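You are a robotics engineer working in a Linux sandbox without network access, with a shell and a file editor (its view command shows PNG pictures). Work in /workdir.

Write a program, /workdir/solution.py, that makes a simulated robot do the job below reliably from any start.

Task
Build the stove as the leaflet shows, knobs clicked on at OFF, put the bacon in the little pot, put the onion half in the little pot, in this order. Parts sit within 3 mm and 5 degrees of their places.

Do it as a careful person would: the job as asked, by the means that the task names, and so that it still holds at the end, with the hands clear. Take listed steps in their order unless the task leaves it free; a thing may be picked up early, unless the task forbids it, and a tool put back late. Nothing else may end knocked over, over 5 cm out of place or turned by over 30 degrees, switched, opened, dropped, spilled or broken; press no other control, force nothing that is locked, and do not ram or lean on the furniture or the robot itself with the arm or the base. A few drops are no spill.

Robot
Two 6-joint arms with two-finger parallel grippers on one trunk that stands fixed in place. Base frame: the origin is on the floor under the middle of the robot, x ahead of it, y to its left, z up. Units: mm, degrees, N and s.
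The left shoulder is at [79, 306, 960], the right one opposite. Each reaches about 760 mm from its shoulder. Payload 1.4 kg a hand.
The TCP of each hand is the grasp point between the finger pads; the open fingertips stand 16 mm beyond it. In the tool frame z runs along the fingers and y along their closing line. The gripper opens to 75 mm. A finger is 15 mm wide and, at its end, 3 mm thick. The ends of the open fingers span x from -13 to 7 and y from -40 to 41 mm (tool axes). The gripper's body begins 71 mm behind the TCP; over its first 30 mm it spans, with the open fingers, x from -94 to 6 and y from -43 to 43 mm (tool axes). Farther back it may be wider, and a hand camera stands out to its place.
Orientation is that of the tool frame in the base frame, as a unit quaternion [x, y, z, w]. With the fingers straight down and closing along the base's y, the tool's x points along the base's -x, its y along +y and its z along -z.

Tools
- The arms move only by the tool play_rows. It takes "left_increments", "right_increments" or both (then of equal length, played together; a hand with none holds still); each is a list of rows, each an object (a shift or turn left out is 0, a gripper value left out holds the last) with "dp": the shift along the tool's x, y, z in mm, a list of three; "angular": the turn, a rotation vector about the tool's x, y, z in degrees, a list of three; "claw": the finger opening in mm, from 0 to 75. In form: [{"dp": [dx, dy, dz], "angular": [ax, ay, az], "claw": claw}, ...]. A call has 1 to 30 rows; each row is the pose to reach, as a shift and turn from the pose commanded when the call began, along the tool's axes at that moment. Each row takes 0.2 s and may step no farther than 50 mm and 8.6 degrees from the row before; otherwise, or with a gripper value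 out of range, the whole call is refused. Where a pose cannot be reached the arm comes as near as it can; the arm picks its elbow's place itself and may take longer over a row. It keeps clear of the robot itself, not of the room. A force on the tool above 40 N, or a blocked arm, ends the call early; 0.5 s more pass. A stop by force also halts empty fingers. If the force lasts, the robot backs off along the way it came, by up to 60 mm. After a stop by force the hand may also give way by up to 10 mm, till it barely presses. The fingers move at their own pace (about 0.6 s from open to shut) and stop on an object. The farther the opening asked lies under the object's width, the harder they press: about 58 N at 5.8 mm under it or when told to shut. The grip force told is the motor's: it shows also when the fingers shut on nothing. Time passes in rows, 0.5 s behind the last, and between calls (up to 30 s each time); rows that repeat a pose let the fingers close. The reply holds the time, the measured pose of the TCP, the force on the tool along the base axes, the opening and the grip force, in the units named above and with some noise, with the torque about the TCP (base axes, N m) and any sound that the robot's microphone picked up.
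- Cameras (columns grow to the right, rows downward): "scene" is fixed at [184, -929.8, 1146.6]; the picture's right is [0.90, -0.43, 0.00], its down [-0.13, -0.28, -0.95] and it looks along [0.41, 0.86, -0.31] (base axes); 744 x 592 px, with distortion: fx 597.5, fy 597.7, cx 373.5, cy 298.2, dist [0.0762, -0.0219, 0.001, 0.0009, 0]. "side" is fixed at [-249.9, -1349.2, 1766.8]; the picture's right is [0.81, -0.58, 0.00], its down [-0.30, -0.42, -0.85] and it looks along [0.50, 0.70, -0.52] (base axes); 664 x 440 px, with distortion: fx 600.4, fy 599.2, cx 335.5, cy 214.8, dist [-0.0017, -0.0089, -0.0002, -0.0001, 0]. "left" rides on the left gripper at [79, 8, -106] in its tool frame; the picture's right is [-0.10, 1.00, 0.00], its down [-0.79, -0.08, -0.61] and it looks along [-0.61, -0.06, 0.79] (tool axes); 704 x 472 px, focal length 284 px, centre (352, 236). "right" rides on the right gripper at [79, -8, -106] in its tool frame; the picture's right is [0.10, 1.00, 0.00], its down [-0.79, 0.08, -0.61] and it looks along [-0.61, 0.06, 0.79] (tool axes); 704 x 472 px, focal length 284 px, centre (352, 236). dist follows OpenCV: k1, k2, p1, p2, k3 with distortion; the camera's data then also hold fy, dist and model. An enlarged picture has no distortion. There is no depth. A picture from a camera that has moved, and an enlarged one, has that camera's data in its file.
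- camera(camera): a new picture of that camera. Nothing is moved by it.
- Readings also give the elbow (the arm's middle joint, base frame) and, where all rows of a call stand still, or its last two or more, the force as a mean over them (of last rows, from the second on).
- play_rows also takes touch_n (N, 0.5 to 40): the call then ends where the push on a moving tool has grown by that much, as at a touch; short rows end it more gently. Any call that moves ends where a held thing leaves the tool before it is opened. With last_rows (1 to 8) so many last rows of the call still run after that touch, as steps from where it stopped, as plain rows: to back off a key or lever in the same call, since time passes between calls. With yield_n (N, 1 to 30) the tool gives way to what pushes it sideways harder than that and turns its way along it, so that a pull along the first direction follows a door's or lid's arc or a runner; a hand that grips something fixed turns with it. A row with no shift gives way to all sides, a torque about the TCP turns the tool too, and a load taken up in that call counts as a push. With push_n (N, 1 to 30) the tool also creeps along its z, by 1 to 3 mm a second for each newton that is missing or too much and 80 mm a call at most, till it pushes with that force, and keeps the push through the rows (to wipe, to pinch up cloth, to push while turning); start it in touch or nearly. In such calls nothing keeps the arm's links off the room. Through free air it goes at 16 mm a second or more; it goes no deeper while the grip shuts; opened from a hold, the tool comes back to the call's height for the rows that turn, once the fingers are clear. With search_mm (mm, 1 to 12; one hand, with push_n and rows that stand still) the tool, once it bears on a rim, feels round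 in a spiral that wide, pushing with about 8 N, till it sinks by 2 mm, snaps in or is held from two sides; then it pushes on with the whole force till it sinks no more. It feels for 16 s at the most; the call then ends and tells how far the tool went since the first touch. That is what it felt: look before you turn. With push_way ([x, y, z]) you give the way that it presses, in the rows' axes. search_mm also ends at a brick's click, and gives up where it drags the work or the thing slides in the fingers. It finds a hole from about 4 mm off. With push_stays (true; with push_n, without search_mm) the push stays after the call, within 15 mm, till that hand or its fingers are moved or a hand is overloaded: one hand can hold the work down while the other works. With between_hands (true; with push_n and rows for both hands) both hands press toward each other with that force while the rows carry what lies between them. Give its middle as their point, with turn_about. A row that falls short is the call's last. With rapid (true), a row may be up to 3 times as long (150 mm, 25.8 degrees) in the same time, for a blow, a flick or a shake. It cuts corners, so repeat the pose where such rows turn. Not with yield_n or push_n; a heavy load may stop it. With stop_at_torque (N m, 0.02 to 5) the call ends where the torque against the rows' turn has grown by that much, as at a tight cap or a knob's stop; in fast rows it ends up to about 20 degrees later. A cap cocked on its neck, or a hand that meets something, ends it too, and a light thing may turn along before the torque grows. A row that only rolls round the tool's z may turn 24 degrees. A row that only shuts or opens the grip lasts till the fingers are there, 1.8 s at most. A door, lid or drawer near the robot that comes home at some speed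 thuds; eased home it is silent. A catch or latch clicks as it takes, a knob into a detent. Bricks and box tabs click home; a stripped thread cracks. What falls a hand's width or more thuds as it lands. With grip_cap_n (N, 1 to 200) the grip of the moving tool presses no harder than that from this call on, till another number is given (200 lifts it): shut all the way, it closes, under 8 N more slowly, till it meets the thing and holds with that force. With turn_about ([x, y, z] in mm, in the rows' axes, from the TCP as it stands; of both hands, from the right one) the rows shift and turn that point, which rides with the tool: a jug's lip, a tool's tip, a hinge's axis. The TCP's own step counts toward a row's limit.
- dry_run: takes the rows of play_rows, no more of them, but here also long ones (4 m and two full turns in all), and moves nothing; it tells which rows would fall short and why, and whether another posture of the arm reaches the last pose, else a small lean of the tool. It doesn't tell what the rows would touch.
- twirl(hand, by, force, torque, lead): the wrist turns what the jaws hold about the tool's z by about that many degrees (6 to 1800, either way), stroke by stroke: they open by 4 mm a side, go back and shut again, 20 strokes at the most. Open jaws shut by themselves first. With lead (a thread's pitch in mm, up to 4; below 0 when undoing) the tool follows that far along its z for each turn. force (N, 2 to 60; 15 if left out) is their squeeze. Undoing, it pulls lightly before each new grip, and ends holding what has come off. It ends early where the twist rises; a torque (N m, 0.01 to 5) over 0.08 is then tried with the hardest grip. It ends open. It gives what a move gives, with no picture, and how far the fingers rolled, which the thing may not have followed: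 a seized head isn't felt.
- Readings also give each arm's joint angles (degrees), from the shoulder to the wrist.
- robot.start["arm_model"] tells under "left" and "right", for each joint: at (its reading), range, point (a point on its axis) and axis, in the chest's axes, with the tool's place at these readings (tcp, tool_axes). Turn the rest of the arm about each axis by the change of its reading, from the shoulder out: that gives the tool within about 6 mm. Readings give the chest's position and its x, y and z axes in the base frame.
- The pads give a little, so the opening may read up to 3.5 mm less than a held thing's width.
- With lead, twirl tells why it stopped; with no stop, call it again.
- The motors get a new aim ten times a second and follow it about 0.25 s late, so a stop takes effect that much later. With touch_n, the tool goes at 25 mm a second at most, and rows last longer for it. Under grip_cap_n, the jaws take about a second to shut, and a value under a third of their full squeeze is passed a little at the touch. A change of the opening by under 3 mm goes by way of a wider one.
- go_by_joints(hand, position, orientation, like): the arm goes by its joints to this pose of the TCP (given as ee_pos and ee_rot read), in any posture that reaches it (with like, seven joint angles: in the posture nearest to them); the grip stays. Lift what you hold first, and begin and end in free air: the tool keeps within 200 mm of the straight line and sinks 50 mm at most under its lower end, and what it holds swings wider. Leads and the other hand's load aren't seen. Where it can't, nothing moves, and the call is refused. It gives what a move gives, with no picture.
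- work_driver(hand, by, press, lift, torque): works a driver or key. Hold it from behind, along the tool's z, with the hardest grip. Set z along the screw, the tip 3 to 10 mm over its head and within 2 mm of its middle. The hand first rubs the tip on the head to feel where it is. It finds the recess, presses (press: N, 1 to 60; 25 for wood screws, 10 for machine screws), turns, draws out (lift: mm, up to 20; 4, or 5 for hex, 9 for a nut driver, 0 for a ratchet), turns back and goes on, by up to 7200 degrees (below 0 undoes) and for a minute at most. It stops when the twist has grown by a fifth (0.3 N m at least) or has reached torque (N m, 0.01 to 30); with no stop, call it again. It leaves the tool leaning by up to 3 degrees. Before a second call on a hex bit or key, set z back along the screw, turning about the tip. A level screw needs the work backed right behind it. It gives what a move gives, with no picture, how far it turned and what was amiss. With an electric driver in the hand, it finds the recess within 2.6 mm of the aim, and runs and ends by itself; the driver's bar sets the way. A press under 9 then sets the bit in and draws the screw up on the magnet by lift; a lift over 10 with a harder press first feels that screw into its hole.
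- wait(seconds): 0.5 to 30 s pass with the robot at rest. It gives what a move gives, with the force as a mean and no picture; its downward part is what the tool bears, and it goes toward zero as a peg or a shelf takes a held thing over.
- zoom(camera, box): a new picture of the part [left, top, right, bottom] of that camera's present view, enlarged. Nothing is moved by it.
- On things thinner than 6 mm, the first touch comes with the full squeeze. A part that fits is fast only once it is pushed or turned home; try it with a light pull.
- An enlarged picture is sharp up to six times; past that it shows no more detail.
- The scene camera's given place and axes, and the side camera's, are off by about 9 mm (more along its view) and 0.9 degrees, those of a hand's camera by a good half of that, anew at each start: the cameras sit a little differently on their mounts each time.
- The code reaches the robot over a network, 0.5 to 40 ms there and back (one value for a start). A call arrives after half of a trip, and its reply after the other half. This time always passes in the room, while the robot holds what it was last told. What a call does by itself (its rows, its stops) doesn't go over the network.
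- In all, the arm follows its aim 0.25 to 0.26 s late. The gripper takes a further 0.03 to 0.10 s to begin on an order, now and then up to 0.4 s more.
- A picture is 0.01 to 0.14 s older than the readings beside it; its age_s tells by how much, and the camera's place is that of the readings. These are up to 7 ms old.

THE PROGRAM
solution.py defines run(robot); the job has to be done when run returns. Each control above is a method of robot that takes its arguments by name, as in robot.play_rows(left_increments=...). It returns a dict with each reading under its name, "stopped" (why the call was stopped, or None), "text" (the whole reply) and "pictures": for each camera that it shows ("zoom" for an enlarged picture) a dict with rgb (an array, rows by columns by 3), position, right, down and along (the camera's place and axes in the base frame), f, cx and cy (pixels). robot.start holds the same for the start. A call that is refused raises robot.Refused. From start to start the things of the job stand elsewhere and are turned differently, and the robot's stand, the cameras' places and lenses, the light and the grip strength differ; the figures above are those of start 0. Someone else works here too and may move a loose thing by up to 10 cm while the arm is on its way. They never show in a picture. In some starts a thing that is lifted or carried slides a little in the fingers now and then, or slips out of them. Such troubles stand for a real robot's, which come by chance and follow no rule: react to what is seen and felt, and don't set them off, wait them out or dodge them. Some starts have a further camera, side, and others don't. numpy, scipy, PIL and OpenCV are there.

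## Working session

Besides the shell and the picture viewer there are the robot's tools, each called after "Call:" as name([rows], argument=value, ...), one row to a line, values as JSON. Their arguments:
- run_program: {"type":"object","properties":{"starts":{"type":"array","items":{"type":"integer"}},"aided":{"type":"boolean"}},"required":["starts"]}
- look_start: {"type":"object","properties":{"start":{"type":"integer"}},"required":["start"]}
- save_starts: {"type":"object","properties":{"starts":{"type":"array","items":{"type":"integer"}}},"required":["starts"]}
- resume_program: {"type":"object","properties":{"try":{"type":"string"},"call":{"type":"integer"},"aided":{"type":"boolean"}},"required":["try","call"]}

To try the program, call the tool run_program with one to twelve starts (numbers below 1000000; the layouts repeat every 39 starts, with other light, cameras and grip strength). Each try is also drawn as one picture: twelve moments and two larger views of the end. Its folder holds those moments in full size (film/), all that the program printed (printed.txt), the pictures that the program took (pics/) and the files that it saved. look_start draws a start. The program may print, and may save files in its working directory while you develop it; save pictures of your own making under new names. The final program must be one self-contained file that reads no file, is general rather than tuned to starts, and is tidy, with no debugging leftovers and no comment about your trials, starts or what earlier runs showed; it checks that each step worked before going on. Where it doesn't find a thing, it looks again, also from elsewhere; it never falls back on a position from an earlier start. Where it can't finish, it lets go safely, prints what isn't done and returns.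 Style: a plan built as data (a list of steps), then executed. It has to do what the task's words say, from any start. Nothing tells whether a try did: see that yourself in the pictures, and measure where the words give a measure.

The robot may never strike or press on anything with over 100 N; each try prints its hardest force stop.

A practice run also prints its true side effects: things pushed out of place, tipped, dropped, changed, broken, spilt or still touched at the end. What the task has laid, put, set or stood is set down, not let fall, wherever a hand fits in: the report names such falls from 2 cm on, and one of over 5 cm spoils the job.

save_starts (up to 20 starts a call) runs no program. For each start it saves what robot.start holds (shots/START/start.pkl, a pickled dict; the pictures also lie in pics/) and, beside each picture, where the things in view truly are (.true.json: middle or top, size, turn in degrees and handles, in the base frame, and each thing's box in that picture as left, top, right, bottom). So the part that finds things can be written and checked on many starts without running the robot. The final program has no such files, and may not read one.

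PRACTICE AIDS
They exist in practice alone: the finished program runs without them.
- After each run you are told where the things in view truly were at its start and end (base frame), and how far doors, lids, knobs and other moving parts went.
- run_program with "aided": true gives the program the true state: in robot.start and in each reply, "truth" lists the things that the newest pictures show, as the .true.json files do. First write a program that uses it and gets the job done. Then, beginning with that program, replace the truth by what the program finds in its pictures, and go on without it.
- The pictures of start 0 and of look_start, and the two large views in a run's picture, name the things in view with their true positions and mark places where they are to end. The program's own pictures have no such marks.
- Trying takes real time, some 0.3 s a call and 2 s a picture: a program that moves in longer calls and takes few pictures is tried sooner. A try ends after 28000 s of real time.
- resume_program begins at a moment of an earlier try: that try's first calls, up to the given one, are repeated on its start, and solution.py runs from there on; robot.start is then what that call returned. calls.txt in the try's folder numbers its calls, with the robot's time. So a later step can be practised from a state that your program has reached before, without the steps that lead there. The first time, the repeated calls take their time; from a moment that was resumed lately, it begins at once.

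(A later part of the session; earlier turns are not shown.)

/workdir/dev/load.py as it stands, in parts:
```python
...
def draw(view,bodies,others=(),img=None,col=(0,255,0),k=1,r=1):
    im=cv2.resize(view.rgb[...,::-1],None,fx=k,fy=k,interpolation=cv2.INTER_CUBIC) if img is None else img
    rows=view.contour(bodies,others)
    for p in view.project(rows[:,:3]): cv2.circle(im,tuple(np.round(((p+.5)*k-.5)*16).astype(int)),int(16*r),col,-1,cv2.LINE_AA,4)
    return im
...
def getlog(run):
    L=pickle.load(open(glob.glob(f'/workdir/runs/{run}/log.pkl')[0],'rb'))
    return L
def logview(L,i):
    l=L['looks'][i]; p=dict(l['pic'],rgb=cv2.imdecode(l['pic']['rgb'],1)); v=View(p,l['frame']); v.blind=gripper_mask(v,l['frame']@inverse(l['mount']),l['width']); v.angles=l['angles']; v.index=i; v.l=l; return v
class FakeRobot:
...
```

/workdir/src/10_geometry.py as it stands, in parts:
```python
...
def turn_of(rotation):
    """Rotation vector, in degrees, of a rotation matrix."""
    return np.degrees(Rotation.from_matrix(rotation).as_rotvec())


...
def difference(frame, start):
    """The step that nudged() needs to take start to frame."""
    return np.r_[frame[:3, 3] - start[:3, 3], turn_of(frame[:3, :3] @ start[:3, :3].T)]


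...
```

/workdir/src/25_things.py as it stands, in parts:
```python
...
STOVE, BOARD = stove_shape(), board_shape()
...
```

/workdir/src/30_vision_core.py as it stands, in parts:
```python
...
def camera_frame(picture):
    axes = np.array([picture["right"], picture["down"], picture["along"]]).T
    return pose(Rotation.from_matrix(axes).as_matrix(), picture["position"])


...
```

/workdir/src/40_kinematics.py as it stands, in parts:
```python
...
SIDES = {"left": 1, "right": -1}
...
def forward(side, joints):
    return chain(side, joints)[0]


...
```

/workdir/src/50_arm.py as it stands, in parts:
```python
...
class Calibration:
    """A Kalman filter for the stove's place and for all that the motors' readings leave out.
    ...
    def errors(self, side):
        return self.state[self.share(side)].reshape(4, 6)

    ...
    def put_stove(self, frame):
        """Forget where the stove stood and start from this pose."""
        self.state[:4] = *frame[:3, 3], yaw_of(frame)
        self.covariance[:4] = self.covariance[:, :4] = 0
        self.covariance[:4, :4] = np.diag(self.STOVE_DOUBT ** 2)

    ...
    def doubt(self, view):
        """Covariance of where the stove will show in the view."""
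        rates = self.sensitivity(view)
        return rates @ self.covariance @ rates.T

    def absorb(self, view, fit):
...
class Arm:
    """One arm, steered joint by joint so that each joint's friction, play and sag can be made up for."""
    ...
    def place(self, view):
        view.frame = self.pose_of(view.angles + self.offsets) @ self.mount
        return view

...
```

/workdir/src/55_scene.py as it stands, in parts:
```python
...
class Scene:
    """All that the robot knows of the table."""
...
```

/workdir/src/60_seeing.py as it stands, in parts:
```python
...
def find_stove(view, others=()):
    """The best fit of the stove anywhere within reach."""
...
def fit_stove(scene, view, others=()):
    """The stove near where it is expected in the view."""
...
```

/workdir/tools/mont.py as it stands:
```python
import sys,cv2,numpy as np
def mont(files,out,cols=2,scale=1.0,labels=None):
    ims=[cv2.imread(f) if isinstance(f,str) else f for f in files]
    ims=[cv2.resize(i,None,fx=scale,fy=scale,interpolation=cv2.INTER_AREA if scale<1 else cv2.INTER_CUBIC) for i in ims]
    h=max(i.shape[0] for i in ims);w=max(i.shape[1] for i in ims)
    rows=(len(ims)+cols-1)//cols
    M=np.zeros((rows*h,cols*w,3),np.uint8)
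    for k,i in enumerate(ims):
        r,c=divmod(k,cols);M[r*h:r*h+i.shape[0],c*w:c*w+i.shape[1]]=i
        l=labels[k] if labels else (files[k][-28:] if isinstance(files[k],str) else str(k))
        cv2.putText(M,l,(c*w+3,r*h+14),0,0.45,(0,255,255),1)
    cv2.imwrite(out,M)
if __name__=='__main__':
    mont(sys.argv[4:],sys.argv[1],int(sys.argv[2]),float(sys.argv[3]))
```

Call:
run_program(starts=[4,9,12,0,2,13])

```text
start 4: the program ran to its end; ended at 541 s after 291 calls; force stops 0; side effects: none; picture: runs/017_start4/film.png
truly, at the start (base frame, mm): table stove middle [585.0, 225.0, 775.0], turned -90.0 degrees; alloy ring base middle [393.0, 469.0, 758.0], turned -14.0 degrees; brass flame ring middle [422.0, 309.0, 746.0], turned -59.0 degrees; black flame cover middle [388.0, 185.0, 747.0], turned -81.0 degrees; pan support middle [401.0, 626.0, 774.0], turned -135.0 degrees; alloy ring base middle [563.0, 458.0, 758.0], turned 13.0 degrees; brass flame ring middle [404.0, 46.0, 753.0], turned -20.0 degrees; black flame cover middle [480.0, -83.0, 756.0], turned 69.0 degrees; pan support middle [612.0, 620.0, 774.0], turned -45.0 degrees; little pot middle [622.0, -199.0, 777.0], turned 11.0 degrees; stove knob middle [365.0, -28.0, 753.0], turned 102.0 degrees; stove knob middle [545.0, 26.0, 762.0], turned -149.0 degrees; bacon middle [404.0, -131.0, 762.0], turned -46.0 degrees; little pot top [622.0, -199.0, 753.0], turned -169.0 degrees; onion half middle [498.0, -165.0, 763.0], turned -90.0 degrees; little pot board middle [550.0, -90.0, 759.0], turned -90.0 degrees
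truly, at the end (base frame, mm): table stove middle [585.0, 225.0, 775.0], turned -90.0 degrees; alloy ring base middle [612.0, 308.0, 806.0], turned -44.0 degrees; brass flame ring middle [612.0, 307.0, 815.0], turned -59.0 degrees; black flame cover middle [612.0, 307.0, 823.0], turned -62.0 degrees; pan support middle [612.0, 308.0, 817.0], turned -90.0 degrees; alloy ring base middle [612.0, 144.0, 806.0], turned -26.0 degrees; brass flame ring middle [611.0, 143.0, 815.0], turned 8.0 degrees; black flame cover middle [611.0, 143.0, 823.0], turned 89.0 degrees; pan support middle [612.0, 144.0, 817.0], turned -90.0 degrees; little pot middle [610.0, 141.0, 870.0], turned -90.0 degrees; stove knob middle [509.0, 180.0, 809.0], turned -88.0 degrees; stove knob middle [509.0, 270.0, 809.0], turned -91.0 degrees; bacon middle [638.0, 134.0, 859.0], turned -19.0 degrees; little pot top [610.0, 141.0, 846.0], turned 90.0 degrees; onion half middle [593.0, 147.0, 860.0], turned 0.0 degrees; stove grate board middle [542.0, 561.0, 759.0], turned -90.0 degrees
the left arm did not get there: stopped in row 11 (left hand): the held thing left the tool; the commanded pose is now the measured one
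the right arm did not get there: out of reach

start 9: the program ran to its end; ended at 500 s after 251 calls; force stops 0; side effects: none; picture: runs/017_start9/film.png
truly, at the start (base frame, mm): table stove middle [485.0, 125.0, 775.0], turned -90.0 degrees; alloy ring base middle [335.0, 355.0, 758.0], turned -90.0 degrees; brass flame ring middle [512.0, 338.0, 755.0], turned -78.0 degrees; black flame cover middle [573.0, -109.0, 756.0], turned 26.0 degrees; pan support middle [326.0, 568.0, 771.0], turned 88.0 degrees; alloy ring base middle [289.0, 219.0, 749.0], turned 130.0 degrees; brass flame ring middle [271.0, -97.0, 746.0], turned -165.0 degrees; black flame cover middle [320.0, 55.0, 747.0], turned -156.0 degrees; pan support middle [520.0, 498.0, 774.0], turned -45.0 degrees; little pot middle [540.0, -246.0, 777.0], turned -89.0 degrees; stove knob middle [251.0, -255.0, 753.0], turned 69.0 degrees; stove knob middle [410.0, -100.0, 762.0], turned 64.0 degrees; bacon middle [342.0, -247.0, 762.0], turned -143.0 degrees; little pot top [540.0, -246.0, 753.0], turned 91.0 degrees; onion half middle [417.0, -249.0, 763.0], turned -3.0 degrees; little pot board middle [471.0, -199.0, 759.0], turned -89.0 degrees
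truly, at the end (base frame, mm): table stove middle [485.0, 125.0, 775.0], turned -90.0 degrees; alloy ring base middle [512.0, 207.0, 806.0], turned -110.0 degrees; brass flame ring middle [513.0, 42.0, 815.0], turned -107.0 degrees; black flame cover middle [513.0, 41.0, 823.0], turned 36.0 degrees; pan support middle [512.0, 208.0, 817.0], turned 0.0 degrees; alloy ring base middle [513.0, 42.0, 806.0], turned 100.0 degrees; brass flame ring middle [513.0, 207.0, 815.0], turned -115.0 degrees; black flame cover middle [513.0, 206.0, 823.0], turned -126.0 degrees; pan support middle [513.0, 43.0, 817.0], turned -90.0 degrees; little pot middle [512.0, 44.0, 870.0], turned -90.0 degrees; stove knob middle [409.0, 80.0, 809.0], turned -89.0 degrees; stove knob middle [409.0, 170.0, 809.0], turned -89.0 degrees; bacon middle [539.0, 38.0, 859.0], turned -112.0 degrees; little pot top [512.0, 44.0, 846.0], turned 90.0 degrees; onion half middle [493.0, 38.0, 860.0], turned 1.0 degrees; stove grate board middle [450.0, 440.0, 759.0], turned -90.0 degrees
the knob is not where it was

start 12: the program ran to its end; ended at 559 s after 295 calls; force stops 0; side effects: none; picture: runs/017_start12/film.png
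truly, at the start (base frame, mm): table stove middle [435.0, 125.0, 775.0], turned -90.0 degrees; alloy ring base middle [305.0, 441.0, 758.0], turned 3.0 degrees; brass flame ring middle [514.0, 337.0, 755.0], turned -106.0 degrees; black flame cover middle [370.0, -98.0, 756.0], turned -90.0 degrees; pan support middle [277.0, 570.0, 771.0], turned -103.0 degrees; alloy ring base middle [266.0, 207.0, 749.0], turned -135.0 degrees; brass flame ring middle [273.0, 78.0, 746.0], turned -61.0 degrees; black flame cover middle [258.0, -65.0, 756.0], turned -15.0 degrees; pan support middle [441.0, 516.0, 774.0], turned 92.0 degrees; little pot middle [468.0, -238.0, 777.0], turned -90.0 degrees; stove knob middle [258.0, -147.0, 762.0], turned -82.0 degrees; stove knob middle [343.0, -178.0, 762.0], turned -90.0 degrees; bacon middle [222.0, -203.0, 753.0], turned 89.0 degrees; little pot top [468.0, -238.0, 753.0], turned 90.0 degrees; onion half middle [353.0, -318.0, 763.0], turned 160.0 degrees; stove grate board middle [400.0, 440.0, 759.0], turned -90.0 degrees
truly, at the end (base frame, mm): table stove middle [435.0, 125.0, 775.0], turned -90.0 degrees; alloy ring base middle [463.0, 207.0, 806.0], turned -36.0 degrees; brass flame ring middle [463.0, 43.0, 815.0], turned -136.0 degrees; black flame cover middle [462.0, 207.0, 823.0], turned -50.0 degrees; pan support middle [462.0, 208.0, 817.0], turned -180.0 degrees; alloy ring base middle [463.0, 44.0, 806.0], turned -164.0 degrees; brass flame ring middle [462.0, 207.0, 815.0], turned 9.0 degrees; black flame cover middle [462.0, 43.0, 823.0], turned 25.0 degrees; pan support middle [463.0, 44.0, 817.0], turned 0.0 degrees; little pot middle [462.0, 43.0, 870.0], turned -90.0 degrees; stove knob middle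 [359.0, 170.0, 809.0], turned -90.0 degrees; stove knob middle [359.0, 80.0, 809.0], turned -91.0 degrees; bacon middle [485.0, 35.0, 859.0], turned 162.0 degrees; little pot top [462.0, 43.0, 846.0], turned 90.0 degrees; onion half middle [450.0, 70.0, 860.0], turned -151.0 degrees; stove grate board middle [400.0, 440.0, 759.0], turned -90.0 degrees
the left arm did not get there: stopped in row 10 (left hand): the held thing left the tool; the commanded pose is now the measured one
the little pot does not sit right

start 0: the program ran to its end; ended at 492 s after 238 calls; force stops 0; side effects: none; picture: runs/017_start0/film.png
truly, at the start (base frame, mm): table stove middle [632.0, 75.0, 775.0], turned -88.0 degrees; alloy ring base middle [485.0, 305.0, 758.0], turned -90.0 degrees; brass flame ring middle [456.0, 82.0, 746.0], turned -32.0 degrees; black flame cover middle [498.0, -145.0, 756.0], turned 89.0 degrees; pan support middle [478.0, 448.0, 774.0], turned -69.0 degrees; alloy ring base middle [466.0, 210.0, 749.0], turned 96.0 degrees; brass flame ring middle [465.0, -63.0, 746.0], turned 143.0 degrees; black flame cover middle [605.0, -153.0, 756.0], turned 65.0 degrees; pan support middle [670.0, 448.0, 774.0], turned -45.0 degrees; little pot middle [693.0, -379.0, 776.0], turned 139.0 degrees; stove knob middle [449.0, -246.0, 762.0], turned 13.0 degrees; stove knob middle [525.0, -262.0, 762.0], turned 9.0 degrees; bacon middle [417.0, -318.0, 758.0], turned 14.0 degrees; little pot top [693.0, -375.0, 752.0], turned -41.0 degrees; onion half middle [541.0, -363.0, 763.0], turned -166.0 degrees; stove grate board middle [600.0, 390.0, 759.0], turned -90.0 degrees
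truly, at the end (base frame, mm): table stove middle [632.0, 75.0, 775.0], turned -88.0 degrees; alloy ring base middle [485.0, 305.0, 758.0], turned -90.0 degrees; brass flame ring middle [457.0, 81.0, 746.0], turned -31.0 degrees; black flame cover middle [498.0, -145.0, 756.0], turned 89.0 degrees; pan support middle [478.0, 448.0, 774.0], turned -69.0 degrees; alloy ring base middle [466.0, 210.0, 749.0], turned 96.0 degrees; brass flame ring middle [465.0, -63.0, 746.0], turned 143.0 degrees; black flame cover middle [605.0, -153.0, 756.0], turned 65.0 degrees; pan support middle [670.0, 448.0, 774.0], turned -45.0 degrees; little pot middle [693.0, -379.0, 776.0], turned 139.0 degrees; stove knob middle [455.0, -11.0, 753.0], turned -73.0 degrees; stove knob middle [426.0, 5.0, 753.0], turned -88.0 degrees; bacon middle [417.0, -318.0, 758.0], turned 14.0 degrees; little pot top [693.0, -375.0, 752.0], turned -41.0 degrees; onion half middle [541.0, -363.0, 763.0], turned -166.0 degrees
truly, parts that move: green mailer front wall turns from 90 (shut) to 0 (open) degrees: 0 at the start, 0 to 0 on the way, 0 at the end
the knob is not where it was
the knob is not where it was
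the knob does not go down on its place
the knob is not where it was
the knob is not where it was
the knob is not where it was
the knob is not where it was
not done: click the left knob on at OFF
not done: click the right knob on at OFF
not done: put an alloy base on the left tube
not done: put an alloy base on the right tube
not done: put a brass ring on the left base
not done: put a brass ring on the right base
not done: put a black cover on the left ring
not done: put a black cover on the right ring
not done: put a pan support round the left burner
not done: put a pan support round the right burner
not done: put the little pot on the right support
not done: put the bacon in the little pot
not done: put the onion half in the little pot

start 2: the program ran to its end; ended at 331 s after 160 calls; force stops 4, the hardest at 40 N; side effects: none; picture: runs/017_start2/film.png
truly, at the start (base frame, mm): table stove middle [418.0, 173.0, 775.0], turned 93.0 degrees; alloy ring base middle [285.0, 405.0, 758.0], turned -90.0 degrees; brass flame ring middle [513.0, 398.0, 755.0], turned -46.0 degrees; black flame cover middle [235.0, -198.0, 755.0], turned -121.0 degrees; pan support middle [282.0, 549.0, 774.0], turned -175.0 degrees; alloy ring base middle [377.0, 405.0, 758.0], turned -90.0 degrees; brass flame ring middle [237.0, 158.0, 746.0], turned -59.0 degrees; black flame cover middle [462.0, -48.0, 756.0], turned -90.0 degrees; pan support middle [470.0, 548.0, 774.0], turned -45.0 degrees; little pot middle [468.0, -188.0, 777.0], turned -90.0 degrees; stove knob middle [232.0, -117.0, 760.0], turned 58.0 degrees; stove knob middle [343.0, -128.0, 762.0], turned -90.0 degrees; bacon middle [258.0, -317.0, 753.0], turned -105.0 degrees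; little pot top [468.0, -188.0, 753.0], turned 90.0 degrees; onion half middle [350.0, -266.0, 763.0], turned -143.0 degrees; stove grate board middle [400.0, 490.0, 759.0], turned -90.0 degrees
truly, at the end (base frame, mm): table stove middle [418.0, 173.0, 775.0], turned 93.0 degrees; alloy ring base middle [285.0, 405.0, 758.0], turned -90.0 degrees; brass flame ring middle [513.0, 398.0, 755.0], turned -46.0 degrees; black flame cover middle [235.0, -198.0, 755.0], turned -121.0 degrees; pan support middle [282.0, 549.0, 774.0], turned -176.0 degrees; alloy ring base middle [377.0, 405.0, 758.0], turned -90.0 degrees; brass flame ring middle [237.0, 158.0, 746.0], turned -59.0 degrees; black flame cover middle [462.0, -48.0, 756.0], turned -90.0 degrees; pan support middle [471.0, 548.0, 774.0], turned -46.0 degrees; little pot middle [468.0, -188.0, 777.0], turned -90.0 degrees; stove knob middle [232.0, -117.0, 760.0], turned 58.0 degrees; stove knob middle [496.0, 132.0, 809.0], turned 93.0 degrees; bacon middle [258.0, -317.0, 753.0], turned -105.0 degrees; little pot top [468.0, -188.0, 753.0], turned 90.0 degrees; onion half middle [350.0, -266.0, 763.0], turned -143.0 degrees; stove grate board middle [400.0, 490.0, 759.0], turned -90.0 degrees
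the knob is not where it was
the knob is not where it was
the knob is not where it was
the knob is not where it was
the knob is not where it was
the left arm did not get there: stopped in row 11 (left hand): the force on the tool passed its limit at 40 N (the readings are from after the stop); the commanded pose is now the measured one
the left arm did not get there: stopped in row 5 (left hand): the force on the tool passed its limit at 40 N (the readings are from after the stop); the commanded pose is now the measured one
the left arm did not get there: stopped in row 11 (left hand): the force on the tool passed its limit at 40 N (the readings are from after the stop); the commanded pose is now the measured one
the left arm did not get there: stopped in row 5 (left hand): the force on the tool passed its limit at 40 N (the readings are from after the stop); the commanded pose is now the measured one
not done: click the right knob on at OFF
not done: put an alloy base on the left tube
not done: put an alloy base on the right tube
not done: put a brass ring on the left base
not done: put a brass ring on the right base
not done: put a black cover on the left ring
not done: put a black cover on the right ring
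not done: put a pan support round the left burner
not done: put a pan support round the right burner
not done: put the little pot on the right support
not done: put the bacon in the little pot
not done: put the onion half in the little pot

start 13: the program ran to its end; ended at 585 s after 293 calls; force stops 0; side effects: none; picture: runs/017_start13/film.png
truly, at the start (base frame, mm): table stove middle [470.0, 79.0, 775.0], turned 89.0 degrees; alloy ring base middle [293.0, 335.0, 758.0], turned 44.0 degrees; brass flame ring middle [405.0, 302.0, 755.0], turned -180.0 degrees; black flame cover middle [368.0, -164.0, 756.0], turned 76.0 degrees; pan support middle [309.0, 520.0, 771.0], turned -169.0 degrees; alloy ring base middle [309.0, -1.0, 749.0], turned -101.0 degrees; brass flame ring middle [285.0, -112.0, 752.0], turned 149.0 degrees; black flame cover middle [512.0, -148.0, 756.0], turned -90.0 degrees; pan support middle [503.0, 525.0, 773.0], turned -143.0 degrees; little pot middle [528.0, -380.0, 776.0], turned -65.0 degrees; stove knob middle [268.0, -290.0, 753.0], turned 15.0 degrees; stove knob middle [413.0, -237.0, 762.0], turned -107.0 degrees; bacon middle [318.0, -367.0, 762.0], turned 91.0 degrees; little pot top [528.0, -376.0, 752.0], turned 115.0 degrees; onion half middle [390.0, -346.0, 763.0], turned 0.0 degrees; stove grate board middle [450.0, 390.0, 759.0], turned -90.0 degrees
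truly, at the end (base frame, mm): table stove middle [470.0, 79.0, 775.0], turned 89.0 degrees; alloy ring base middle [444.0, 161.0, 806.0], turned 13.0 degrees; brass flame ring middle [440.0, -2.0, 815.0], turned 149.0 degrees; black flame cover middle [440.0, -2.0, 823.0], turned 94.0 degrees; pan support middle [440.0, -1.0, 817.0], turned 89.0 degrees; alloy ring base middle [440.0, -2.0, 806.0], turned -102.0 degrees; brass flame ring middle [444.0, 161.0, 815.0], turned 135.0 degrees; black flame cover middle [444.0, 161.0, 823.0], turned -62.0 degrees; pan support middle [444.0, 162.0, 817.0], turned 179.0 degrees; little pot middle [445.0, 161.0, 870.0], turned 89.0 degrees; stove knob middle [545.0, 33.0, 809.0], turned 89.0 degrees; stove knob middle [547.0, 123.0, 809.0], turned 88.0 degrees; bacon middle [462.0, 175.0, 859.0], turned -131.0 degrees; little pot top [445.0, 161.0, 846.0], turned -91.0 degrees; onion half middle [418.0, 154.0, 860.0], turned 158.0 degrees; stove grate board middle [450.0, 390.0, 759.0], turned -90.0 degrees
the little pot does not sit right
```

```bash
cd /workdir; cat > tools/dbg.sh <<'EOF'
#!/bin/bash
# dbg.sh RUN from-regex [n]
sed 's/  */ /g; s/\[ /[/g' /workdir/runs/$1/dbg.txt | awk -v p="$2" '$0~p{f=1} f' | head -${3:-40} | cut -c1-${4:-170}
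EOF
chmod +x tools/dbg.sh; tools/dbg.sh 017_start0 "^STEP" 70 140; echo; tools/dbg.sh 017_start2 "^STEP click the right" 50 140
```

```text
STEP click the left knob on at OFF 117.02
 leg knob right 16.28 tilt 8.00 final False [5.92 60.89 63.92 50.71 83.5 -52.55] [34.16 57.53 72.61 45.97 96.59 53.77]
 inspect #20 knob 0.11 218 [-18.18 24.33 0.1 -0.28 0.2 -66.87] lean 0.20 z 739.66
TROUBLE the knob is not where it was
candidate knob [535.29 -189.72 739.68] 0.93 0.50 [541.48 -184.58 738.75] 0.16 -5.27
candidate knob [685.29 10.28 783.6 ] 0.49 0.36 [688.3 25.54 783.63] 0.22 -111.84
candidate knob [685.29 385.28 742.26] 0.33 0.48 [713.44 419.8 742.17] 0.09 9.90
 leg knob right 16.35 tilt 8.00 final False [9.38 45.34 94.31 36.12 83.26 -52.78] [34.16 57.53 72.61 45.97 96.59 53.77]
 inspect #23 knob 0.80 221 [-9.68 0.33 3.8 -0.25 -0.14 0.02] lean 0.26 z 742.28
 leg knob right 13.62 tilt 8.00 final False [9.77 43.08 97.53 35.03 83.56 -52.43] [34.16 57.53 72.61 45.97 96.59 53.77]
 take miss [1.41 0.12 -0.33 -0.07 -0.2 -0.19]
 gripped 30.60 32 58.10 [1.71 0.11 -0.5 -0.13 -0.29 -0.19]
 in hand #24 knob 0.70 145 [-0.36 0.19 -1.02 -0.07 0.33 -0.91] lean 0.48 z 753.42
 stove 0.67 236.80 [-0.36 1.03 5.52 0.72 -0.69 0.1 ]
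 line up [0. 1.09 0. 0.18 0. 0. ]
 lowered [2.21 1.54 2.73 0.49 -0.53 -0.11] (-2.60 -1.20 4.00)
 lowered [2.25 1.59 2.7 0.47 -0.5 -0.11] (-4.80 -3.70 5.30)
 leg knob left 4.61 tilt 22.00 final True [39.37 52.11 87.13 23.11 106.93 25.34] [16.47 55.2 63.3 39.81 91.42 -13.53]
 inspect #25 knob 0.19 192 [21.68 -14.49 -1.74 -0.65 0.59 68.59] lean 0.41 z 732.02
TROUBLE the knob is not where it was
candidate knob [510.29 -69.72 730.97] 0.84 0.26 [508.55 -63.9 730.86] 0.33 -49.83
candidate knob [645.29 -329.72 739.68] 0.53 0.33 [649.22 -337.75 740.16] 0.21 -53.93
candidate knob [590.29 -219.72 739.68] 0.52 0.29 [573.06 -209.27 740.28] 0.20 -56.04
candidate knob [545.29 520.28 730.97] 0.60 0.36 [539.72 518.89 738.73] 39.69 -98.09
candidate knob [510.29 -69.72 730.97] 0.53 0.22 [517.92 -68.21 732.42] 0.11 -58.78
candidate knob [765.29 465.28 742.26] 0.53 0.38 [799.29 479.29 742.43] 0.16 -4.46
 leg knob right 16.77 tilt 8.00 final False [13.41 63.84 58.31 53.73 83.48 -51.18] [34.08 57.25 73.22 45.35 96.22 53.67]
 inspect #32 knob 0.77 223 [-7.9 -1.13 2.68 0.05 -0.07 0.4 ] lean 0.22 z 741.43
 leg knob right 13.92 tilt 8.00 final False [13.49 61.23 62.82 51.79 83.42 -51.5 ] [34.08 57.25 73.22 45.35 96.22 53.67]
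 take miss [1. 0.73 0.04 0.15 -0.23 0.04]
 gripped 30.60 32 58.10 [1.12 0.76 -0.25 0.15 -0.22 0.04]
 in hand #33 knob 0.67 165 [0.45 0.29 -0.29 -1.02 0.34 -1.13] lean 0.83 z 760.60
 stove 0.72 254.70 [-1.11 0.61 2.99 0.61 -0.12 0.09]
 line up [0. 3.61 0. -3.37 0.35 0. ]
 line up [0. 3.7 0. -2.42 0.43 0. ]
 line up [0. 3.72 0. -1.78 0.37 0. ]
 line up [0. 3.75 0. 0.57 0.28 0. ]
 lowered [19.36 14.1 29.21 2.98 -3.62 0.82] (-5.60 -3.50 12.00)
 lowered [19.35 14.12 29.2 3.03 -3.69 0.83] (0.80 -0.30 16.60)
 in hand #34 knob 0.63 164 [0.45 -0.29 -0.41 0.75 0.62 -0.1 ] lean 4.18 z 761.47
 stove 0.74 263.40 [-0.34 -0.11 1.95 0.43 -0.09 -0.02]
 line up [0. 3.72 0. 2.01 0.29 0. ]
 line up [0. 3.85 0. 1.73 0.3 0. ]
 line up [0. 3.88 0. 1.6 0.12 0. ]
 line up [0. 3.91 0. -0.88 -0.1 0. ]
 lowered [10.68 6.47 28.96 1.07 -1.79 0.07] (-3.60 -2.70 12.30)
 lowered [10.58 6.41 28.77 1.06 -1.78 0.07] (-3.70 -2.30 14.70)
 in hand #35 knob 0.68 163 [-0.64 0.35 0.67 -0.98 -0.78 -0.12] lean 3.59 z 760.32
 stove 0.73 264.00 [-0.59 -0.17 1.3 0.26 -0.02 0.01]
 line up [0. 3.66 0. 0.04 -0.27 0. ]
 line up [0. 3.76 0. 0.2 -0.22 0. ]
 line up [0. 3.76 0. 0.18 -0.23 0. ]
 line up [0. 3.76 0. 0.19 -0.23 0. ]
 lowered [11.7 7.14 28.24 1.28 -2.15 0.27] (-4.00 -3.00 11.00)
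 lowered [11.58 7.22 28.09 1.33 -2.15 0.27] (-1.00 -0.60 15.60)
TROUBLE the knob does not go down on its place
 line up [0. 0.86 0. 0.1 0.3 0. ]
 line up [0. 0.9 0. 0.27 -0.01 0. ]
 line up [0. 0.88 0. -0.47 -0.01 0. ]
 line up [0. 0.87 0. 0.17 -0.01 0. ]
 lowered [0.87 0.18 -0.28 -0.4 0.07 0.08] (-4.80 -1.00 2.70)
 leg knob right 14.45 tilt 8.00 final False [13.62 61.97 61.5 52.77 83.76 -51.5 ] [36.92 61.42 64.99 49.69 96.11 56.52]
 inspect #36 knob 0.79 222 [1.19 -0.17 -0.12 0.59 0.03 -0.69] lean 0.41 z 741.27
 leg knob right 13.94 tilt 8.00 final False [13.33 62.16 61.1 52.81 83.22 -51.06] [36.92 61.42 64.99 49.69 96.11 56.52]
 take miss [1.14 0.21 -0.88 0.02 -0.12 -0.27]
 gripped 30.80 32 57.60 [1.13 0.21 -1.34 0.03 -0.15 -0.28]
 in hand #37 knob 0.67 164 [-0.07 0.02 0.72 -0.32 -0.12 -1.06] lean 0.01 z 750.57
 stove 0.70 154.00 [-1.96 -0.87 2.55 0.17 0.08 -0.07]
 line up [0. 2.06 0. -1.57 0.15 0. ]
 line up [0. 2.07 0. -1.37 0.24 0. ]

STEP click the right knob on at OFF 187.12
candidate knob [417.41 165.32 796.41] 0.82 0.43 [422.22 161.55 796.52] 0.27 103.71
candidate knob [382.41 600.32 757.12] 0.69 0.31 [384.06 595.97 756.71] 0.38 -2.90
candidate knob [162.41 595.32 744.41] 0.65 0.26 [163.1 598.51 744.42] 0.20 -109.61
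 leg knob left 5.34 tilt 16.00 final True [22.36 29.24 105.5 32.6 98.98 34.76] [9.1 31.96 100.75 32.18 93.52 14.03]
 inspect #27 knob 0.32 192 [40.06 21.7 0.33 -0.1 -0.97 79.56] lean 0.71 z 796.85
TROUBLE the knob is not where it was
candidate knob [507.41 135.32 744.41] 0.72 0.67 [482.16 146.21 797.21] 0.50 95.88
candidate knob [642.41 5.32 744.41] 0.49 0.35 [642.48 1.12 744.45] 0.47 -18.05
candidate knob [372.41 105.32 796.41] 0.40 0.26 [375.07 104.3 795.84] 0.11 -29.44
candidate knob [197.41 610.32 744.41] 0.70 0.42 [200.08 615.15 744.34] 0.38 -108.34
candidate knob [192.41 530.32 744.41] 0.69 0.28 [194.03 532.88 744.34] 0.30 -177.16
candidate knob [152.41 290.32 744.41] 0.67 0.20 [150.4 293.77 744.41] 0.08 30.01
 leg knob left 5.91 tilt 0.00 final True [-73.09 35.93 111.22 33.46 89.95 68.22] [9.44 46.57 76.64 57.12 89.56 -5.25]
 inspect #34 knob 0.19 191 [12.41 -0.58 -0.01 -0.84 0.3 27.68] lean 0.65 z 744.33
TROUBLE the knob is not where it was
candidate knob [187.41 565.32 744.41] 0.70 0.26 [192.09 565.68 744.63] 0.66 -176.85
candidate knob [467.41 630.32 744.41] 0.68 0.32 [467.53 627.49 744.18] 0.21 20.55
candidate knob [212.41 605.32 757.12] 0.61 0.25 [210.58 605.5 756.54] 0.10 -69.21
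candidate knob [152.41 280.32 744.41] 0.70 0.17 [154.76 291.17 744.38] 0.05 -14.94
candidate knob [197.41 610.32 744.41] 0.69 0.43 [200.1 615.01 744.37] 0.38 -108.85
candidate knob [377.41 585.32 757.12] 0.68 0.34 [380.89 592.71 756.93] 0.62 -59.46
 leg knob left 5.93 tilt 0.00 final True [-73.06 36. 111.09 33.56 89.93 67.73] [9.44 46.57 76.64 57.12 89.56 -5.25]
 inspect #41 knob 0.20 191 [12.15 -0.5 -0.69 -0.48 0.55 27.34] lean 0.40 z 743.68
TROUBLE the knob is not where it was
candidate knob [452.41 625.32 757.12] 0.75 0.34 [468.7 626.54 744.28] 0.14 -141.06
candidate knob [187.41 565.32 744.41] 0.71 0.27 [191.91 575.48 744.11] 0.29 2.62
candidate knob [212.41 605.32 757.12] 0.63 0.29 [210.93 605.94 757.01] 0.21 -70.92
candidate knob [192.41 530.32 744.41] 0.69 0.26 [193.56 534.23 744.43] 0.14 -178.22
candidate knob [152.41 265.32 744.41] 0.69 0.35 [153.61 259.4 744.4 ] 0.05 165.00
candidate knob [197.41 610.32 744.41] 0.69 0.41 [199.68 614.4 744.43] 0.35 -109.47
 leg knob left 5.98 tilt 0.00 final True [-73.03 35.91 111.23 33.47 89.99 67.14] [9.44 46.57 76.64 57.12 89.56 -5.25]
 inspect #48 knob 0.23 205 [4.41 5.63 -0.63 -0.5 0.15 22.81] lean 0.37 z 743.80
TROUBLE the knob is not where it was
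candidate knob [187.41 560.32 744.41] 0.70 0.20 [193.4 557.42 744.64] 0.23 -169.66
candidate knob [457.41 630.32 744.41] 0.68 0.40 [466.19 627.66 744.22] 0.03 -146.59
candidate knob [212.41 605.32 757.12] 0.58 0.26 [210.16 605.52 756.19] 0.31 -64.85
 leg knob left 145.30 tilt 16.00 final True [-38.14 63.52 56.64 47.38 99.07 33.91] [8.26 32.04 99.68 35.53 80.16 -35.2 ]
 inspect #51 knob 0.16 193 [-14.06 -21.9 13.02 0.29 -0.09 9.32] lean 0.34 z 757.24
TROUBLE the knob is not where it was
 REPLY stopped in row 11 (left hand): the force on the tool passed its limit at 40 N (the readings are from after the stop); the commanded p
TROUBLE the left arm did not get there: stopped in row 11 (left hand): the force on the tool passed its limit at 40 N (the readings are from
 REPLY None (stops so far: 1, the hardest at 40 N) (stops so far)
 REPLY stopped in row 5 (left hand): the force on the tool passed its limit at 40 N (the readings are from after the stop); the commanded po
TROUBLE the left arm did not get there: stopped in row 5 (left hand): the force on the tool passed its limit at 40 N (the readings are from 
 REPLY None (stops so far: 2, the hardest at 40 N) (stops so far)
 REPLY None (stops so far: 2, the hardest at 40 N) (stops so far)
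 REPLY None (stops so far: 2, the hardest at 40 N) (stops so far)
 REPLY stopped in row 11 (left hand): the force on the tool passed its limit at 40 N (the readings are from after the stop); the commanded p
TROUBLE the left arm did not get there: stopped in row 11 (left hand): the force on the tool passed its limit at 40 N (the readings are from
```

```bash
cd /workdir && for s in 0 2; do sed 's/  */ /g; s/\[ /[/g' runs/017_start$s/dbg.txt | awk '/^STEP/{exit} /stove 0|knob|survey/' | cut -c1-600; echo; done; export OMP_NUM_THREADS=1; python - <<'EOF'
exec(open('/workdir/dev/load.py').read())
L=getlog('017_start0'); print(L['state'][:4]); print(L['state'][4:].reshape(8,6))
ims=[cv2.resize(logview(L,i).rgb[...,::-1],(560,376),interpolation=cv2.INTER_AREA) for i in (4,5,6,11,12,13,20,24,25)]
cv2.imwrite('view/f.png',np.vstack([np.hstack(ims[k:k+3]) for k in (0,3,6)]))
EOF
```

```text
 stove 0.78 745.60 [-35.83 21.23 -58.62 3.34 7.47 -0.11]
 stove 0.12 566.70 [3.37 0.11 -6.1 -0.44 -0.18 1.78]
 stove 0.10 703.00 [4.1 1.89 4.17 -1.22 -1.98 0.21]
 stove 0.40 439.20 [-0.19 -18.3 8.9 0.07 0.36 -1.1 ]
 stove 0.75 676.60 [6.37 4.04 10.31 1.36 -2.36 0.27]
 stove 0.12 751.20 [3.32 0.85 11.6 -0.16 1.97 1.06]
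 stove 0.12 447.50 [10.3 -8.17 1.75 -1.13 0.13 0.77]
 stove 0.70 754.00 [-36.17 -40.16 -31.6 -4.5 4.19 4.33]
 stove 0.72 404.50 [12.25 6.51 23.37 1.15 -2.77 -0.05]
 stove 0.73 678.70 [6.93 -0.09 16.09 1.23 -2.15 0.28]
 stove 0.67 602.10 [12.77 -22.12 -10.49 -2.01 -0.27 0.62]
 stove 0.79 280.20 [6.22 -2.48 3.74 -0.05 -0.43 0.33]
 stove 0.68 546.50 [5.66 0.63 8.05 0.43 -0.45 -0.02]
 stove 0.00 0 [-647.67 -86.89 -783.6 0. 0. 88.62]
candidate knob [535.29 -249.72 739.68] 0.64 0.57 [542.39 -249.04 739.57] 0.40 8.64
candidate knob [460.29 -229.72 739.68] 0.63 0.56 [465.41 -231.66 738.48] 0.48 12.35
candidate knob [430.29 -299.72 731.6 ] 0.55 0.22 [442.33 -301.47 731.5 ] 0.99 -148.13
candidate knob [450.29 465.28 731.6 ] 0.46 0.16 [458.48 479.96 730.93] 0.24 -31.40
survey [647.67 86.89 783.6 -88.62] ((0.18 [624.71 385.1 733.26]) (0.20 [616.42 -228.31 730.68])) ((pan support [693.62 461.52 752.3 ]) (alloy base [506.07 320.96 748.92]) (alloy base [486.83 227.49 738.3 ]) (black cover [626.59 -140.61 738.96]) (black cover [517.51 -130.63 738.78]) (knob [542.39 -249.04 739.57]) (knob [465.41 -231.66 738.48]) (onion half [556.4 -351.66 736.57]) (bacon [429.79 -303.52 729.99]))

 stove 0.71 719.30 [4.03 -4.42 1.19 -0.27 -0.48 0.13]
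 stove 0.71 715.80 [-0.34 -0.8 0.39 0.03 -0.14 0.05]
 stove 0.74 696.80 [-0.63 -0.52 0.65 -0.35 -0.01 -0.11]
 stove 0.75 484.90 [-0.8 -0.22 -0.18 0.03 0.25 0.02]
 stove 0.63 277.20 [-1.2 2.16 0.71 -1.55 1.09 -0.51]
 stove 0.73 409.00 [-3.98 0.56 1. 0.06 0.57 0.12]
 stove 0.69 518.10 [0.32 1.03 0.16 0.17 -0.47 -0.03]
 stove 0.75 666.90 [38. -2.33 -12.59 -1.56 -0.14 2.42]
 stove 0.72 656.00 [0.53 1.66 0.56 0.05 0.04 -0. ]
 stove 0.79 726.40 [0.71 1.59 1.12 0.18 0.23 0.17]
 stove 0.92 84.60 [-1.68 2.9 -5.54 -0.17 0.06 0.17]
 stove 0.00 0 [-395.4 -181.4 -799.28 -0. -0. -94.28]
 stove 0.78 622.40 [2.03 -1.39 -0.23 -0.09 -0.17 -0.15]
 stove 0.74 132.90 [1.49 1.21 -2.78 -0.36 -0.23 0.19]
candidate knob [327.41 -124.68 747.45] 0.84 0.44 [328.47 -119.37 755.55] 1.33 -96.28
candidate knob [217.41 -114.68 747.45] 0.83 0.26 [220.63 -111.18 748.94] 0.35 78.13
candidate knob [252.41 -309.68 747.45] 0.72 0.23 [258.12 -315.23 746.87] 0.71 -21.35
candidate knob [447.41 495.32 757.12] 0.49 0.14 [448.33 487.35 756.93] 0.19 100.11
survey [395.55 181.43 799.45 94.34] ((0.47 [370.23 496.97 748.12]) (0.16 [539.93 -341.34 745.22])) ((brass ring [215.05 162.6 749.05]) (brass ring [484.14 408.38 759.17]) (pan support [250.97 552.98 757.92]) (pan support [436.28 558.37 759.08]) (alloy base [256.93 409.57 757.41]) (alloy base [349.13 412.44 757.88]) (black cover [446.21 -39.15 755. ]) (black cover [222.45 -192.77 750.13]) (knob [328.47 -119.37 755.55]) (onion half [338.86 -257.3 754.68]))
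candidate knob [222.41 -114.68 747.45] 0.87 0.33 [223.14 -110.15 747.34] 0.24 47.47
candidate knob [427.41 20.32 799.45] 0.71 0.45 [465.47 -46.61 746.92] 0.42 153.30
candidate knob [452.41 615.32 757.12] 0.68 0.24 [452.16 618.42 757.18] 0.14 -145.33
candidate knob [252.41 -299.68 747.45] 0.88 0.26 [249.21 -298.99 747.32] 0.26 -141.87
candidate knob [167.41 -74.68 747.45] 0.57 0.35 [165.31 -74.93 747.33] 0.48 -15.54
candidate knob [162.41 -9.68 747.45] 0.57 0.20 [164.19 -11.51 746.95] 0.78 -152.09

[647.75  87.3  782.9  -88.53]
[[ -0.16  -5.45   3.45  -8.38   6.78  -0.96]
 [ -1.02 -15.58  -0.64  -6.08   1.67   0.01]
 [ -0.42   0.09   0.27   0.14   0.29   0.04]
 [ -0.     0.     0.     0.     0.     0.  ]
 [ -0.86  -0.45   2.76  -4.85  -0.93   2.93]
 [  0.85  15.51   0.53   0.23  -0.87  -0.08]
 [ -0.62  -0.44   0.5    0.46  -0.1    0.05]
 [ -0.     0.     0.     0.     0.    -0.  ]]
```

View /workdir/view/f.png

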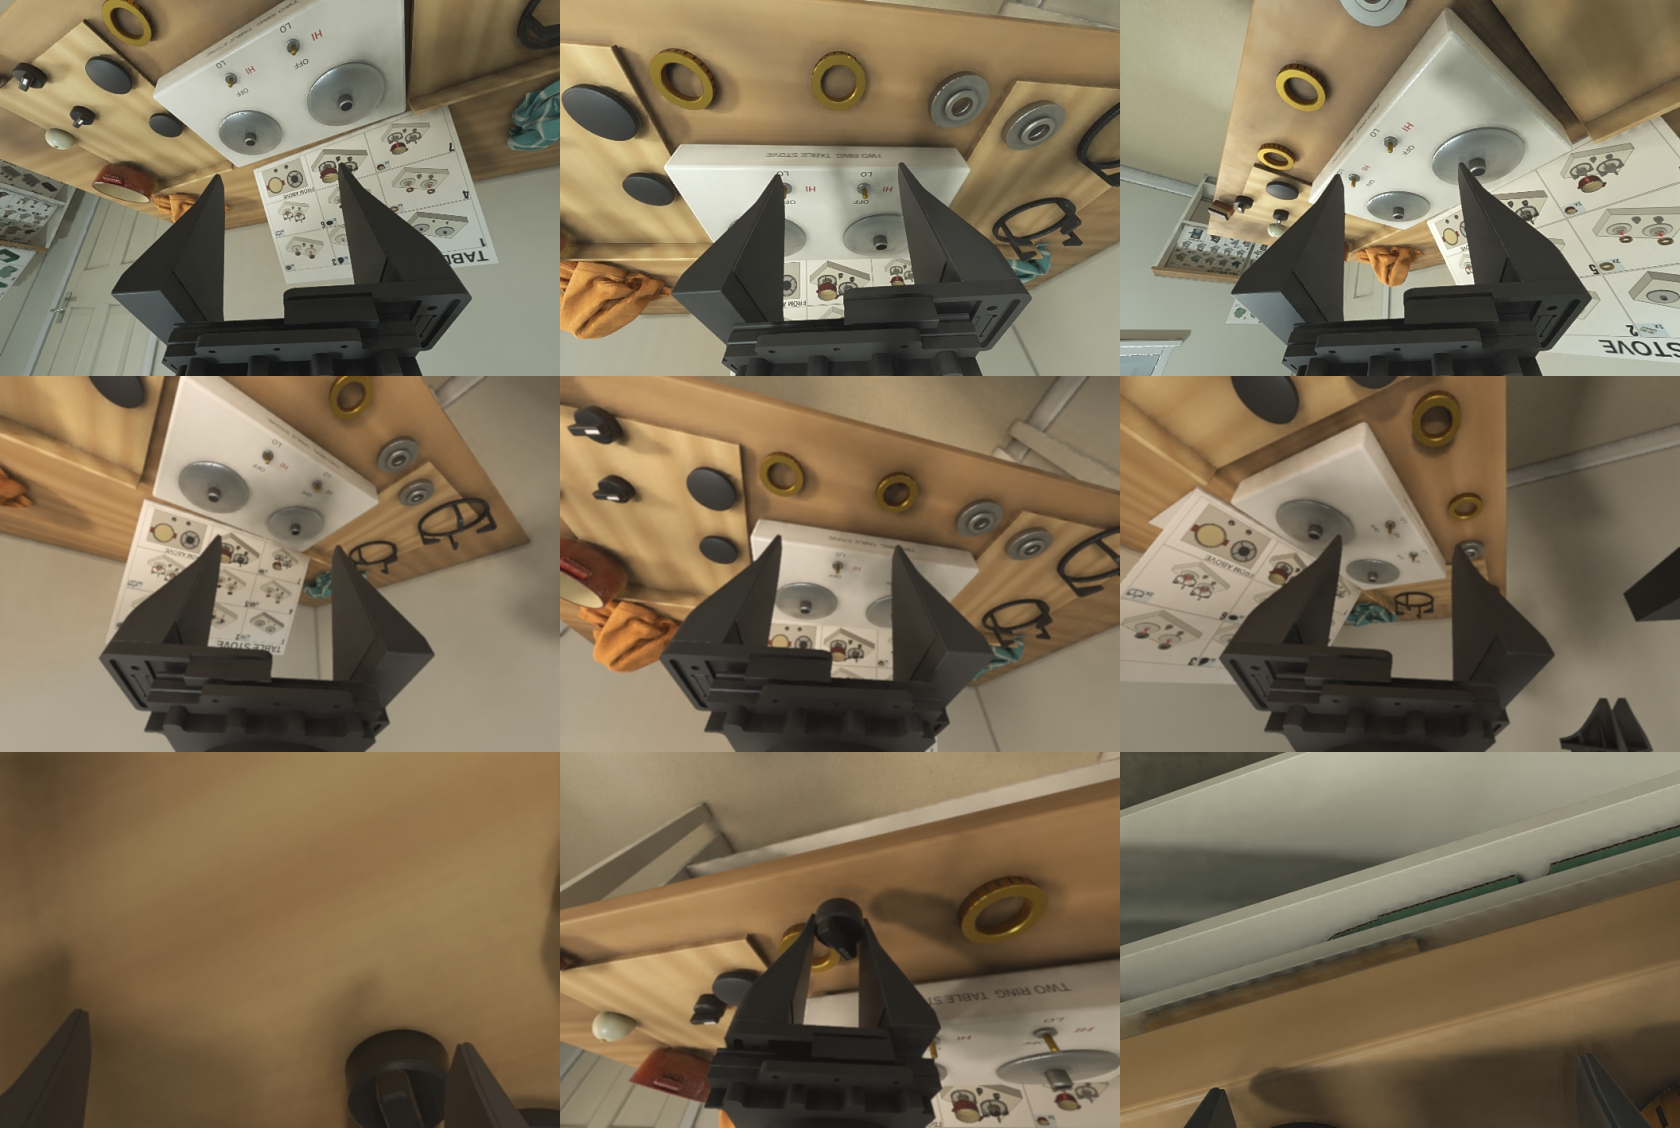

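```bash
cd /workdir && export OMP_NUM_THREADS=1 && cat > dev/t_survey.py <<'EOF'
exec(open('/workdir/dev/load.py').read())
def fresh(run):
    L=getlog(run); cal=Calibration(); arms={h:Arm(FakeRobot(L['start']),h,cal) for h in SIDES}; V=[]
    for i,l in enumerate(L['looks'][:14]):
        v=logview(L,i); v.arm=arms[l['h']]; v.arm.place(v); V.append(v)
    return L,cal,arms,V
if __name__=='__main__':
  for run in sys.argv[1:]:
    L,cal,arms,V=fresh(run); ims=[]
    print(run,[(a.mount_score,difference(a.mount,a.nominal_mount)) for a in arms.values()])
    for v in V[:7]:
        f=find_stove(v); print(v.index,'%.2f'%f.score,int(f.count),f.frame[:3,3],turn_of(f.frame[:3,:3]),None if f.covariance is None else np.sqrt(np.diag(f.covariance)))
        ims.append(cv2.resize(draw(v,[(STOVE,f.frame)]),(560,376),interpolation=cv2.INTER_AREA))
    cv2.imwrite('view/f.png',np.vstack([np.hstack(ims[k:k+2]) for k in (0,2)]))
EOF
python dev/t_survey.py 017_start2 017_start0
```

```text
017_start2 [(np.float64(0.8523185576097142), array([-3.08,  5.94, -2.93,  0.25, -0.18, -0.05])), (np.float64(0.8842809678118958), array([ 2.69, -1.88,  2.22,  0.34, -0.38, -0.19]))]
0 0.75 484 [435.4  187.01 799.22] [-3.39 -7.23 91.25] [0.26 0.21 0.39 0.11 0.15 0.08]
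1 0.18 579 [496.1  223.13 762.19] [  4.34  -3.92 -89.76] [0.32 0.25 0.77 0.29 0.34 0.16]
2 0.26 586 [489.48 102.   791.83] [ -0.21   0.51 -85.35] [0.25 0.13 0.44 0.17 0.18 0.11]
3 0.69 518 [434.98 138.24 810.98] [-8.46 -2.48 91.22] [0.17 0.11 0.23 0.13 0.18 0.09]
4 0.71 719 [440.88 154.39 811.99] [-7.26 -4.41 91.8 ] [0.12 0.08 0.17 0.09 0.11 0.06]
5 0.71 715 [432.19 149.91 813.52] [-7.59 -3.7  91.81] [0.1  0.08 0.12 0.07 0.09 0.05]
6 0.33 549 [492.49 110.05 828.41] [  13.8    -5.33 -175.18] [0.33 0.44 0.35 0.16 0.17 0.18]
017_start0 [(np.float64(0.8369874176867486), array([ 1.03,  1.07, -0.05, -0.15,  0.5 ,  0.5 ])), (np.float64(0.8821501220999711), array([ 3.97,  1.25, -4.75,  0.12, -0.01, -0.06]))]
0 0.10 722 [303.88 436.11 831.49] [ -7.93  -0.09 -57.1 ] [0.24 0.21 0.55 0.21 0.27 0.11]
1 0.75 676 [602.8   57.75 780.34] [ -5.5    2.84 -89.41] [0.31 0.38 0.39 0.08 0.11 0.07]
2 0.78 637 [618.47  89.77 766.28] [ -1.64   5.97 -89.48] [0.25 0.09 0.26 0.09 0.12 0.08]
3 0.21 571 [ 239.68 -187.26  790.06] [ 7.2   1.08 88.28] [0.18 0.95 0.76 0.16 0.38 0.09]
4 0.25 445 [525.95 243.6  739.25] [  3.88   5.38 -59.53] [0.42 0.32 0.86 0.35 0.36 0.24]
5 0.77 411 [629.77  81.08 772.01] [ -3.05   5.87 -89.38] [0.22 0.1  0.17 0.09 0.1  0.09]
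6 0.76 640 [620.5   76.61 773.78] [ -3.65   4.17 -89.43] [0.17 0.18 0.19 0.06 0.1  0.07]
```

```bash
cd /workdir && export OMP_NUM_THREADS=1 && python - <<'EOF'
exec(open('/workdir/dev/t_survey.py').read().split("if __name__")[0])
L,cal,arms,V=fresh('017_start0')
for v in V[:14]:
    print(v.index,v.angles,'age',v.l['pic'].get('age_s'),difference(camera_frame(v.l['pic']),forward(v.arm.side,v.angles)@v.arm.nominal_mount))
for f in L['follow'][:8]: print(f['want'],f['got'])
f=find_stove(V[2]); cal.put_stove(f.frame); cal.absorb(V[2],f); sc=Scene(cal); print(cal.state[:4],cal.errors(1))
for i in (4,5,6,1):
    v=V[i]; v.arm.place(v); g=fit_stove(sc,v); print(i,np.sqrt(np.diag(cal.doubt(v))),g.score,difference(g.frame,sc.stove))
    if i==4: cv2.imwrite('view/f.png',draw(v,[(STOVE,sc.stove)],img=draw(v,[(STOVE,g.frame)]),col=(0,0,255)))
EOF
```

```text
0 [-12.16   4.9   96.1   85.53  89.68  -0.03] age 0.026 [-1.19 -0.87  1.25 -0.01 -0.26 -0.09]
1 [-11.96  28.89  57.96  84.89  90.23  -0.46] age 0.017 [-0.77 -0.68  2.42  0.22 -0.64 -0.2 ]
2 [35.24 32.87 51.38 85.29 89.5  -0.  ] age 0.043 [-1.4  -0.56  2.66 -0.36 -0.51 -0.09]
3 [34.87  6.53 94.27 84.06 90.16 -0.44] age 0.034 [-0.89  0.78  1.44 -0.05 -0.29  0.09]
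4 [21.42 54.76 28.88 86.02 89.48  0.76] age 0.028 [-0.53  0.62  4.62 -0.36 -0.88  0.18]
5 [26.57 61.35 34.89 83.64 95.88 35.72] age 0.023 [-0.9  -0.92  5.06 -0.22 -0.73 -0.1 ]
6 [ 11.48  46.11  58.84  64.43  75.18 -33.26] age 0.038 [ 0.28  0.37  4.6  -0.22 -0.95  0.04]
7 [-12.34   5.31  96.5   85.02  89.75  -0.39] age 0.038 [-1.24  0.56  1.16  0.07 -0.29  0.27]
8 [-12.08  28.6   59.02  84.4   89.94   0.06] age 0.018 [-0.87  0.98  2.04 -0.19 -0.69  0.16]
9 [35.14 32.24 53.15 84.97 89.32 -0.68] age 0.044 [-1.41 -0.1   2.4   0.53 -0.6   0.3 ]
10 [34.53  6.49 94.58 84.55 89.98 -0.27] age 0.035 [-0.88 -1.32  1.3   0.13 -0.31 -0.15]
11 [34.23 54.85 24.21 81.38 89.9   0.35] age 0.037 [ 0.32 -1.19  3.77  0.73 -0.87 -0.11]
12 [38.23 57.46 33.87 83.96 94.47 27.54] age 0.051 [-1.1   0.27  4.17  0.45 -0.71  0.22]
13 [ 23.67  40.55  62.66  61.13  75.26 -39.3 ] age 0.047 [ 0.67 -1.06  4.23  0.56 -0.97  0.01]
[-11.83   4.52  96.31  85.09  89.92   0.06] [-11.99   4.5   96.1   85.64  89.6    0.03]
[-11.83  28.45  57.92  84.74  90.08   0.03] [-11.79  28.37  58.01  84.72  90.31  -0.52]
[35.17 32.03 52.24 84.7  89.92  0.06] [35.33 32.33 51.41 85.1  89.42  0.02]
[34.83  6.43 94.09 85.04 90.08  0.06] [34.7   6.11 94.29 84.11 90.24 -0.5 ]
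[21.2  51.61 28.71 84.69 89.4   0.35] [21.25 54.08 28.9  85.82 89.4   0.81]
[26.65 60.24 34.74 84.59 95.82 35.69] [26.71 60.63 34.87 83.54 95.98 35.77]
[ 11.24  45.52  58.51  64.82  74.72 -33.44] [ 11.31  45.41  58.82  64.2   75.03 -33.32]
[-32.04   1.29  95.18  84.86  87.82   4.22] [-31.94   0.95  95.42  85.03  87.85   4.02]
[662.42  64.71 780.76 -89.48] [[-0.01  0.43  0.08 -6.26  0.69 -0.09]
 [-0.16  0.06 -0.58  0.03  0.34  0.  ]
 [ 0.01 -0.    0.03 -0.   -0.02  0.  ]
 [-0.    0.    0.   -0.01  0.   -0.  ]]
4 [3.39 5.76 2.36 0.28 0.26 0.15] 0.166330505309241 [ 2.5   9.76 -1.23  0.47  1.95 -1.33]
5 [3.97 4.45 2.65 0.41 0.56 0.19] 0.7707226961384668 [-0.64  3.57 -3.98 -0.13  0.57 -0.05]
6 [4.5  6.29 3.72 0.44 0.7  0.17] 0.7509635096985937 [-5.63  8.24 -1.17 -0.14 -0.5   0.07]
1 [16.25  6.08  6.34  0.7   0.43  0.15] 0.7517115320351393 [-11.9    8.76  -0.47   0.19   0.13   0.05]
```

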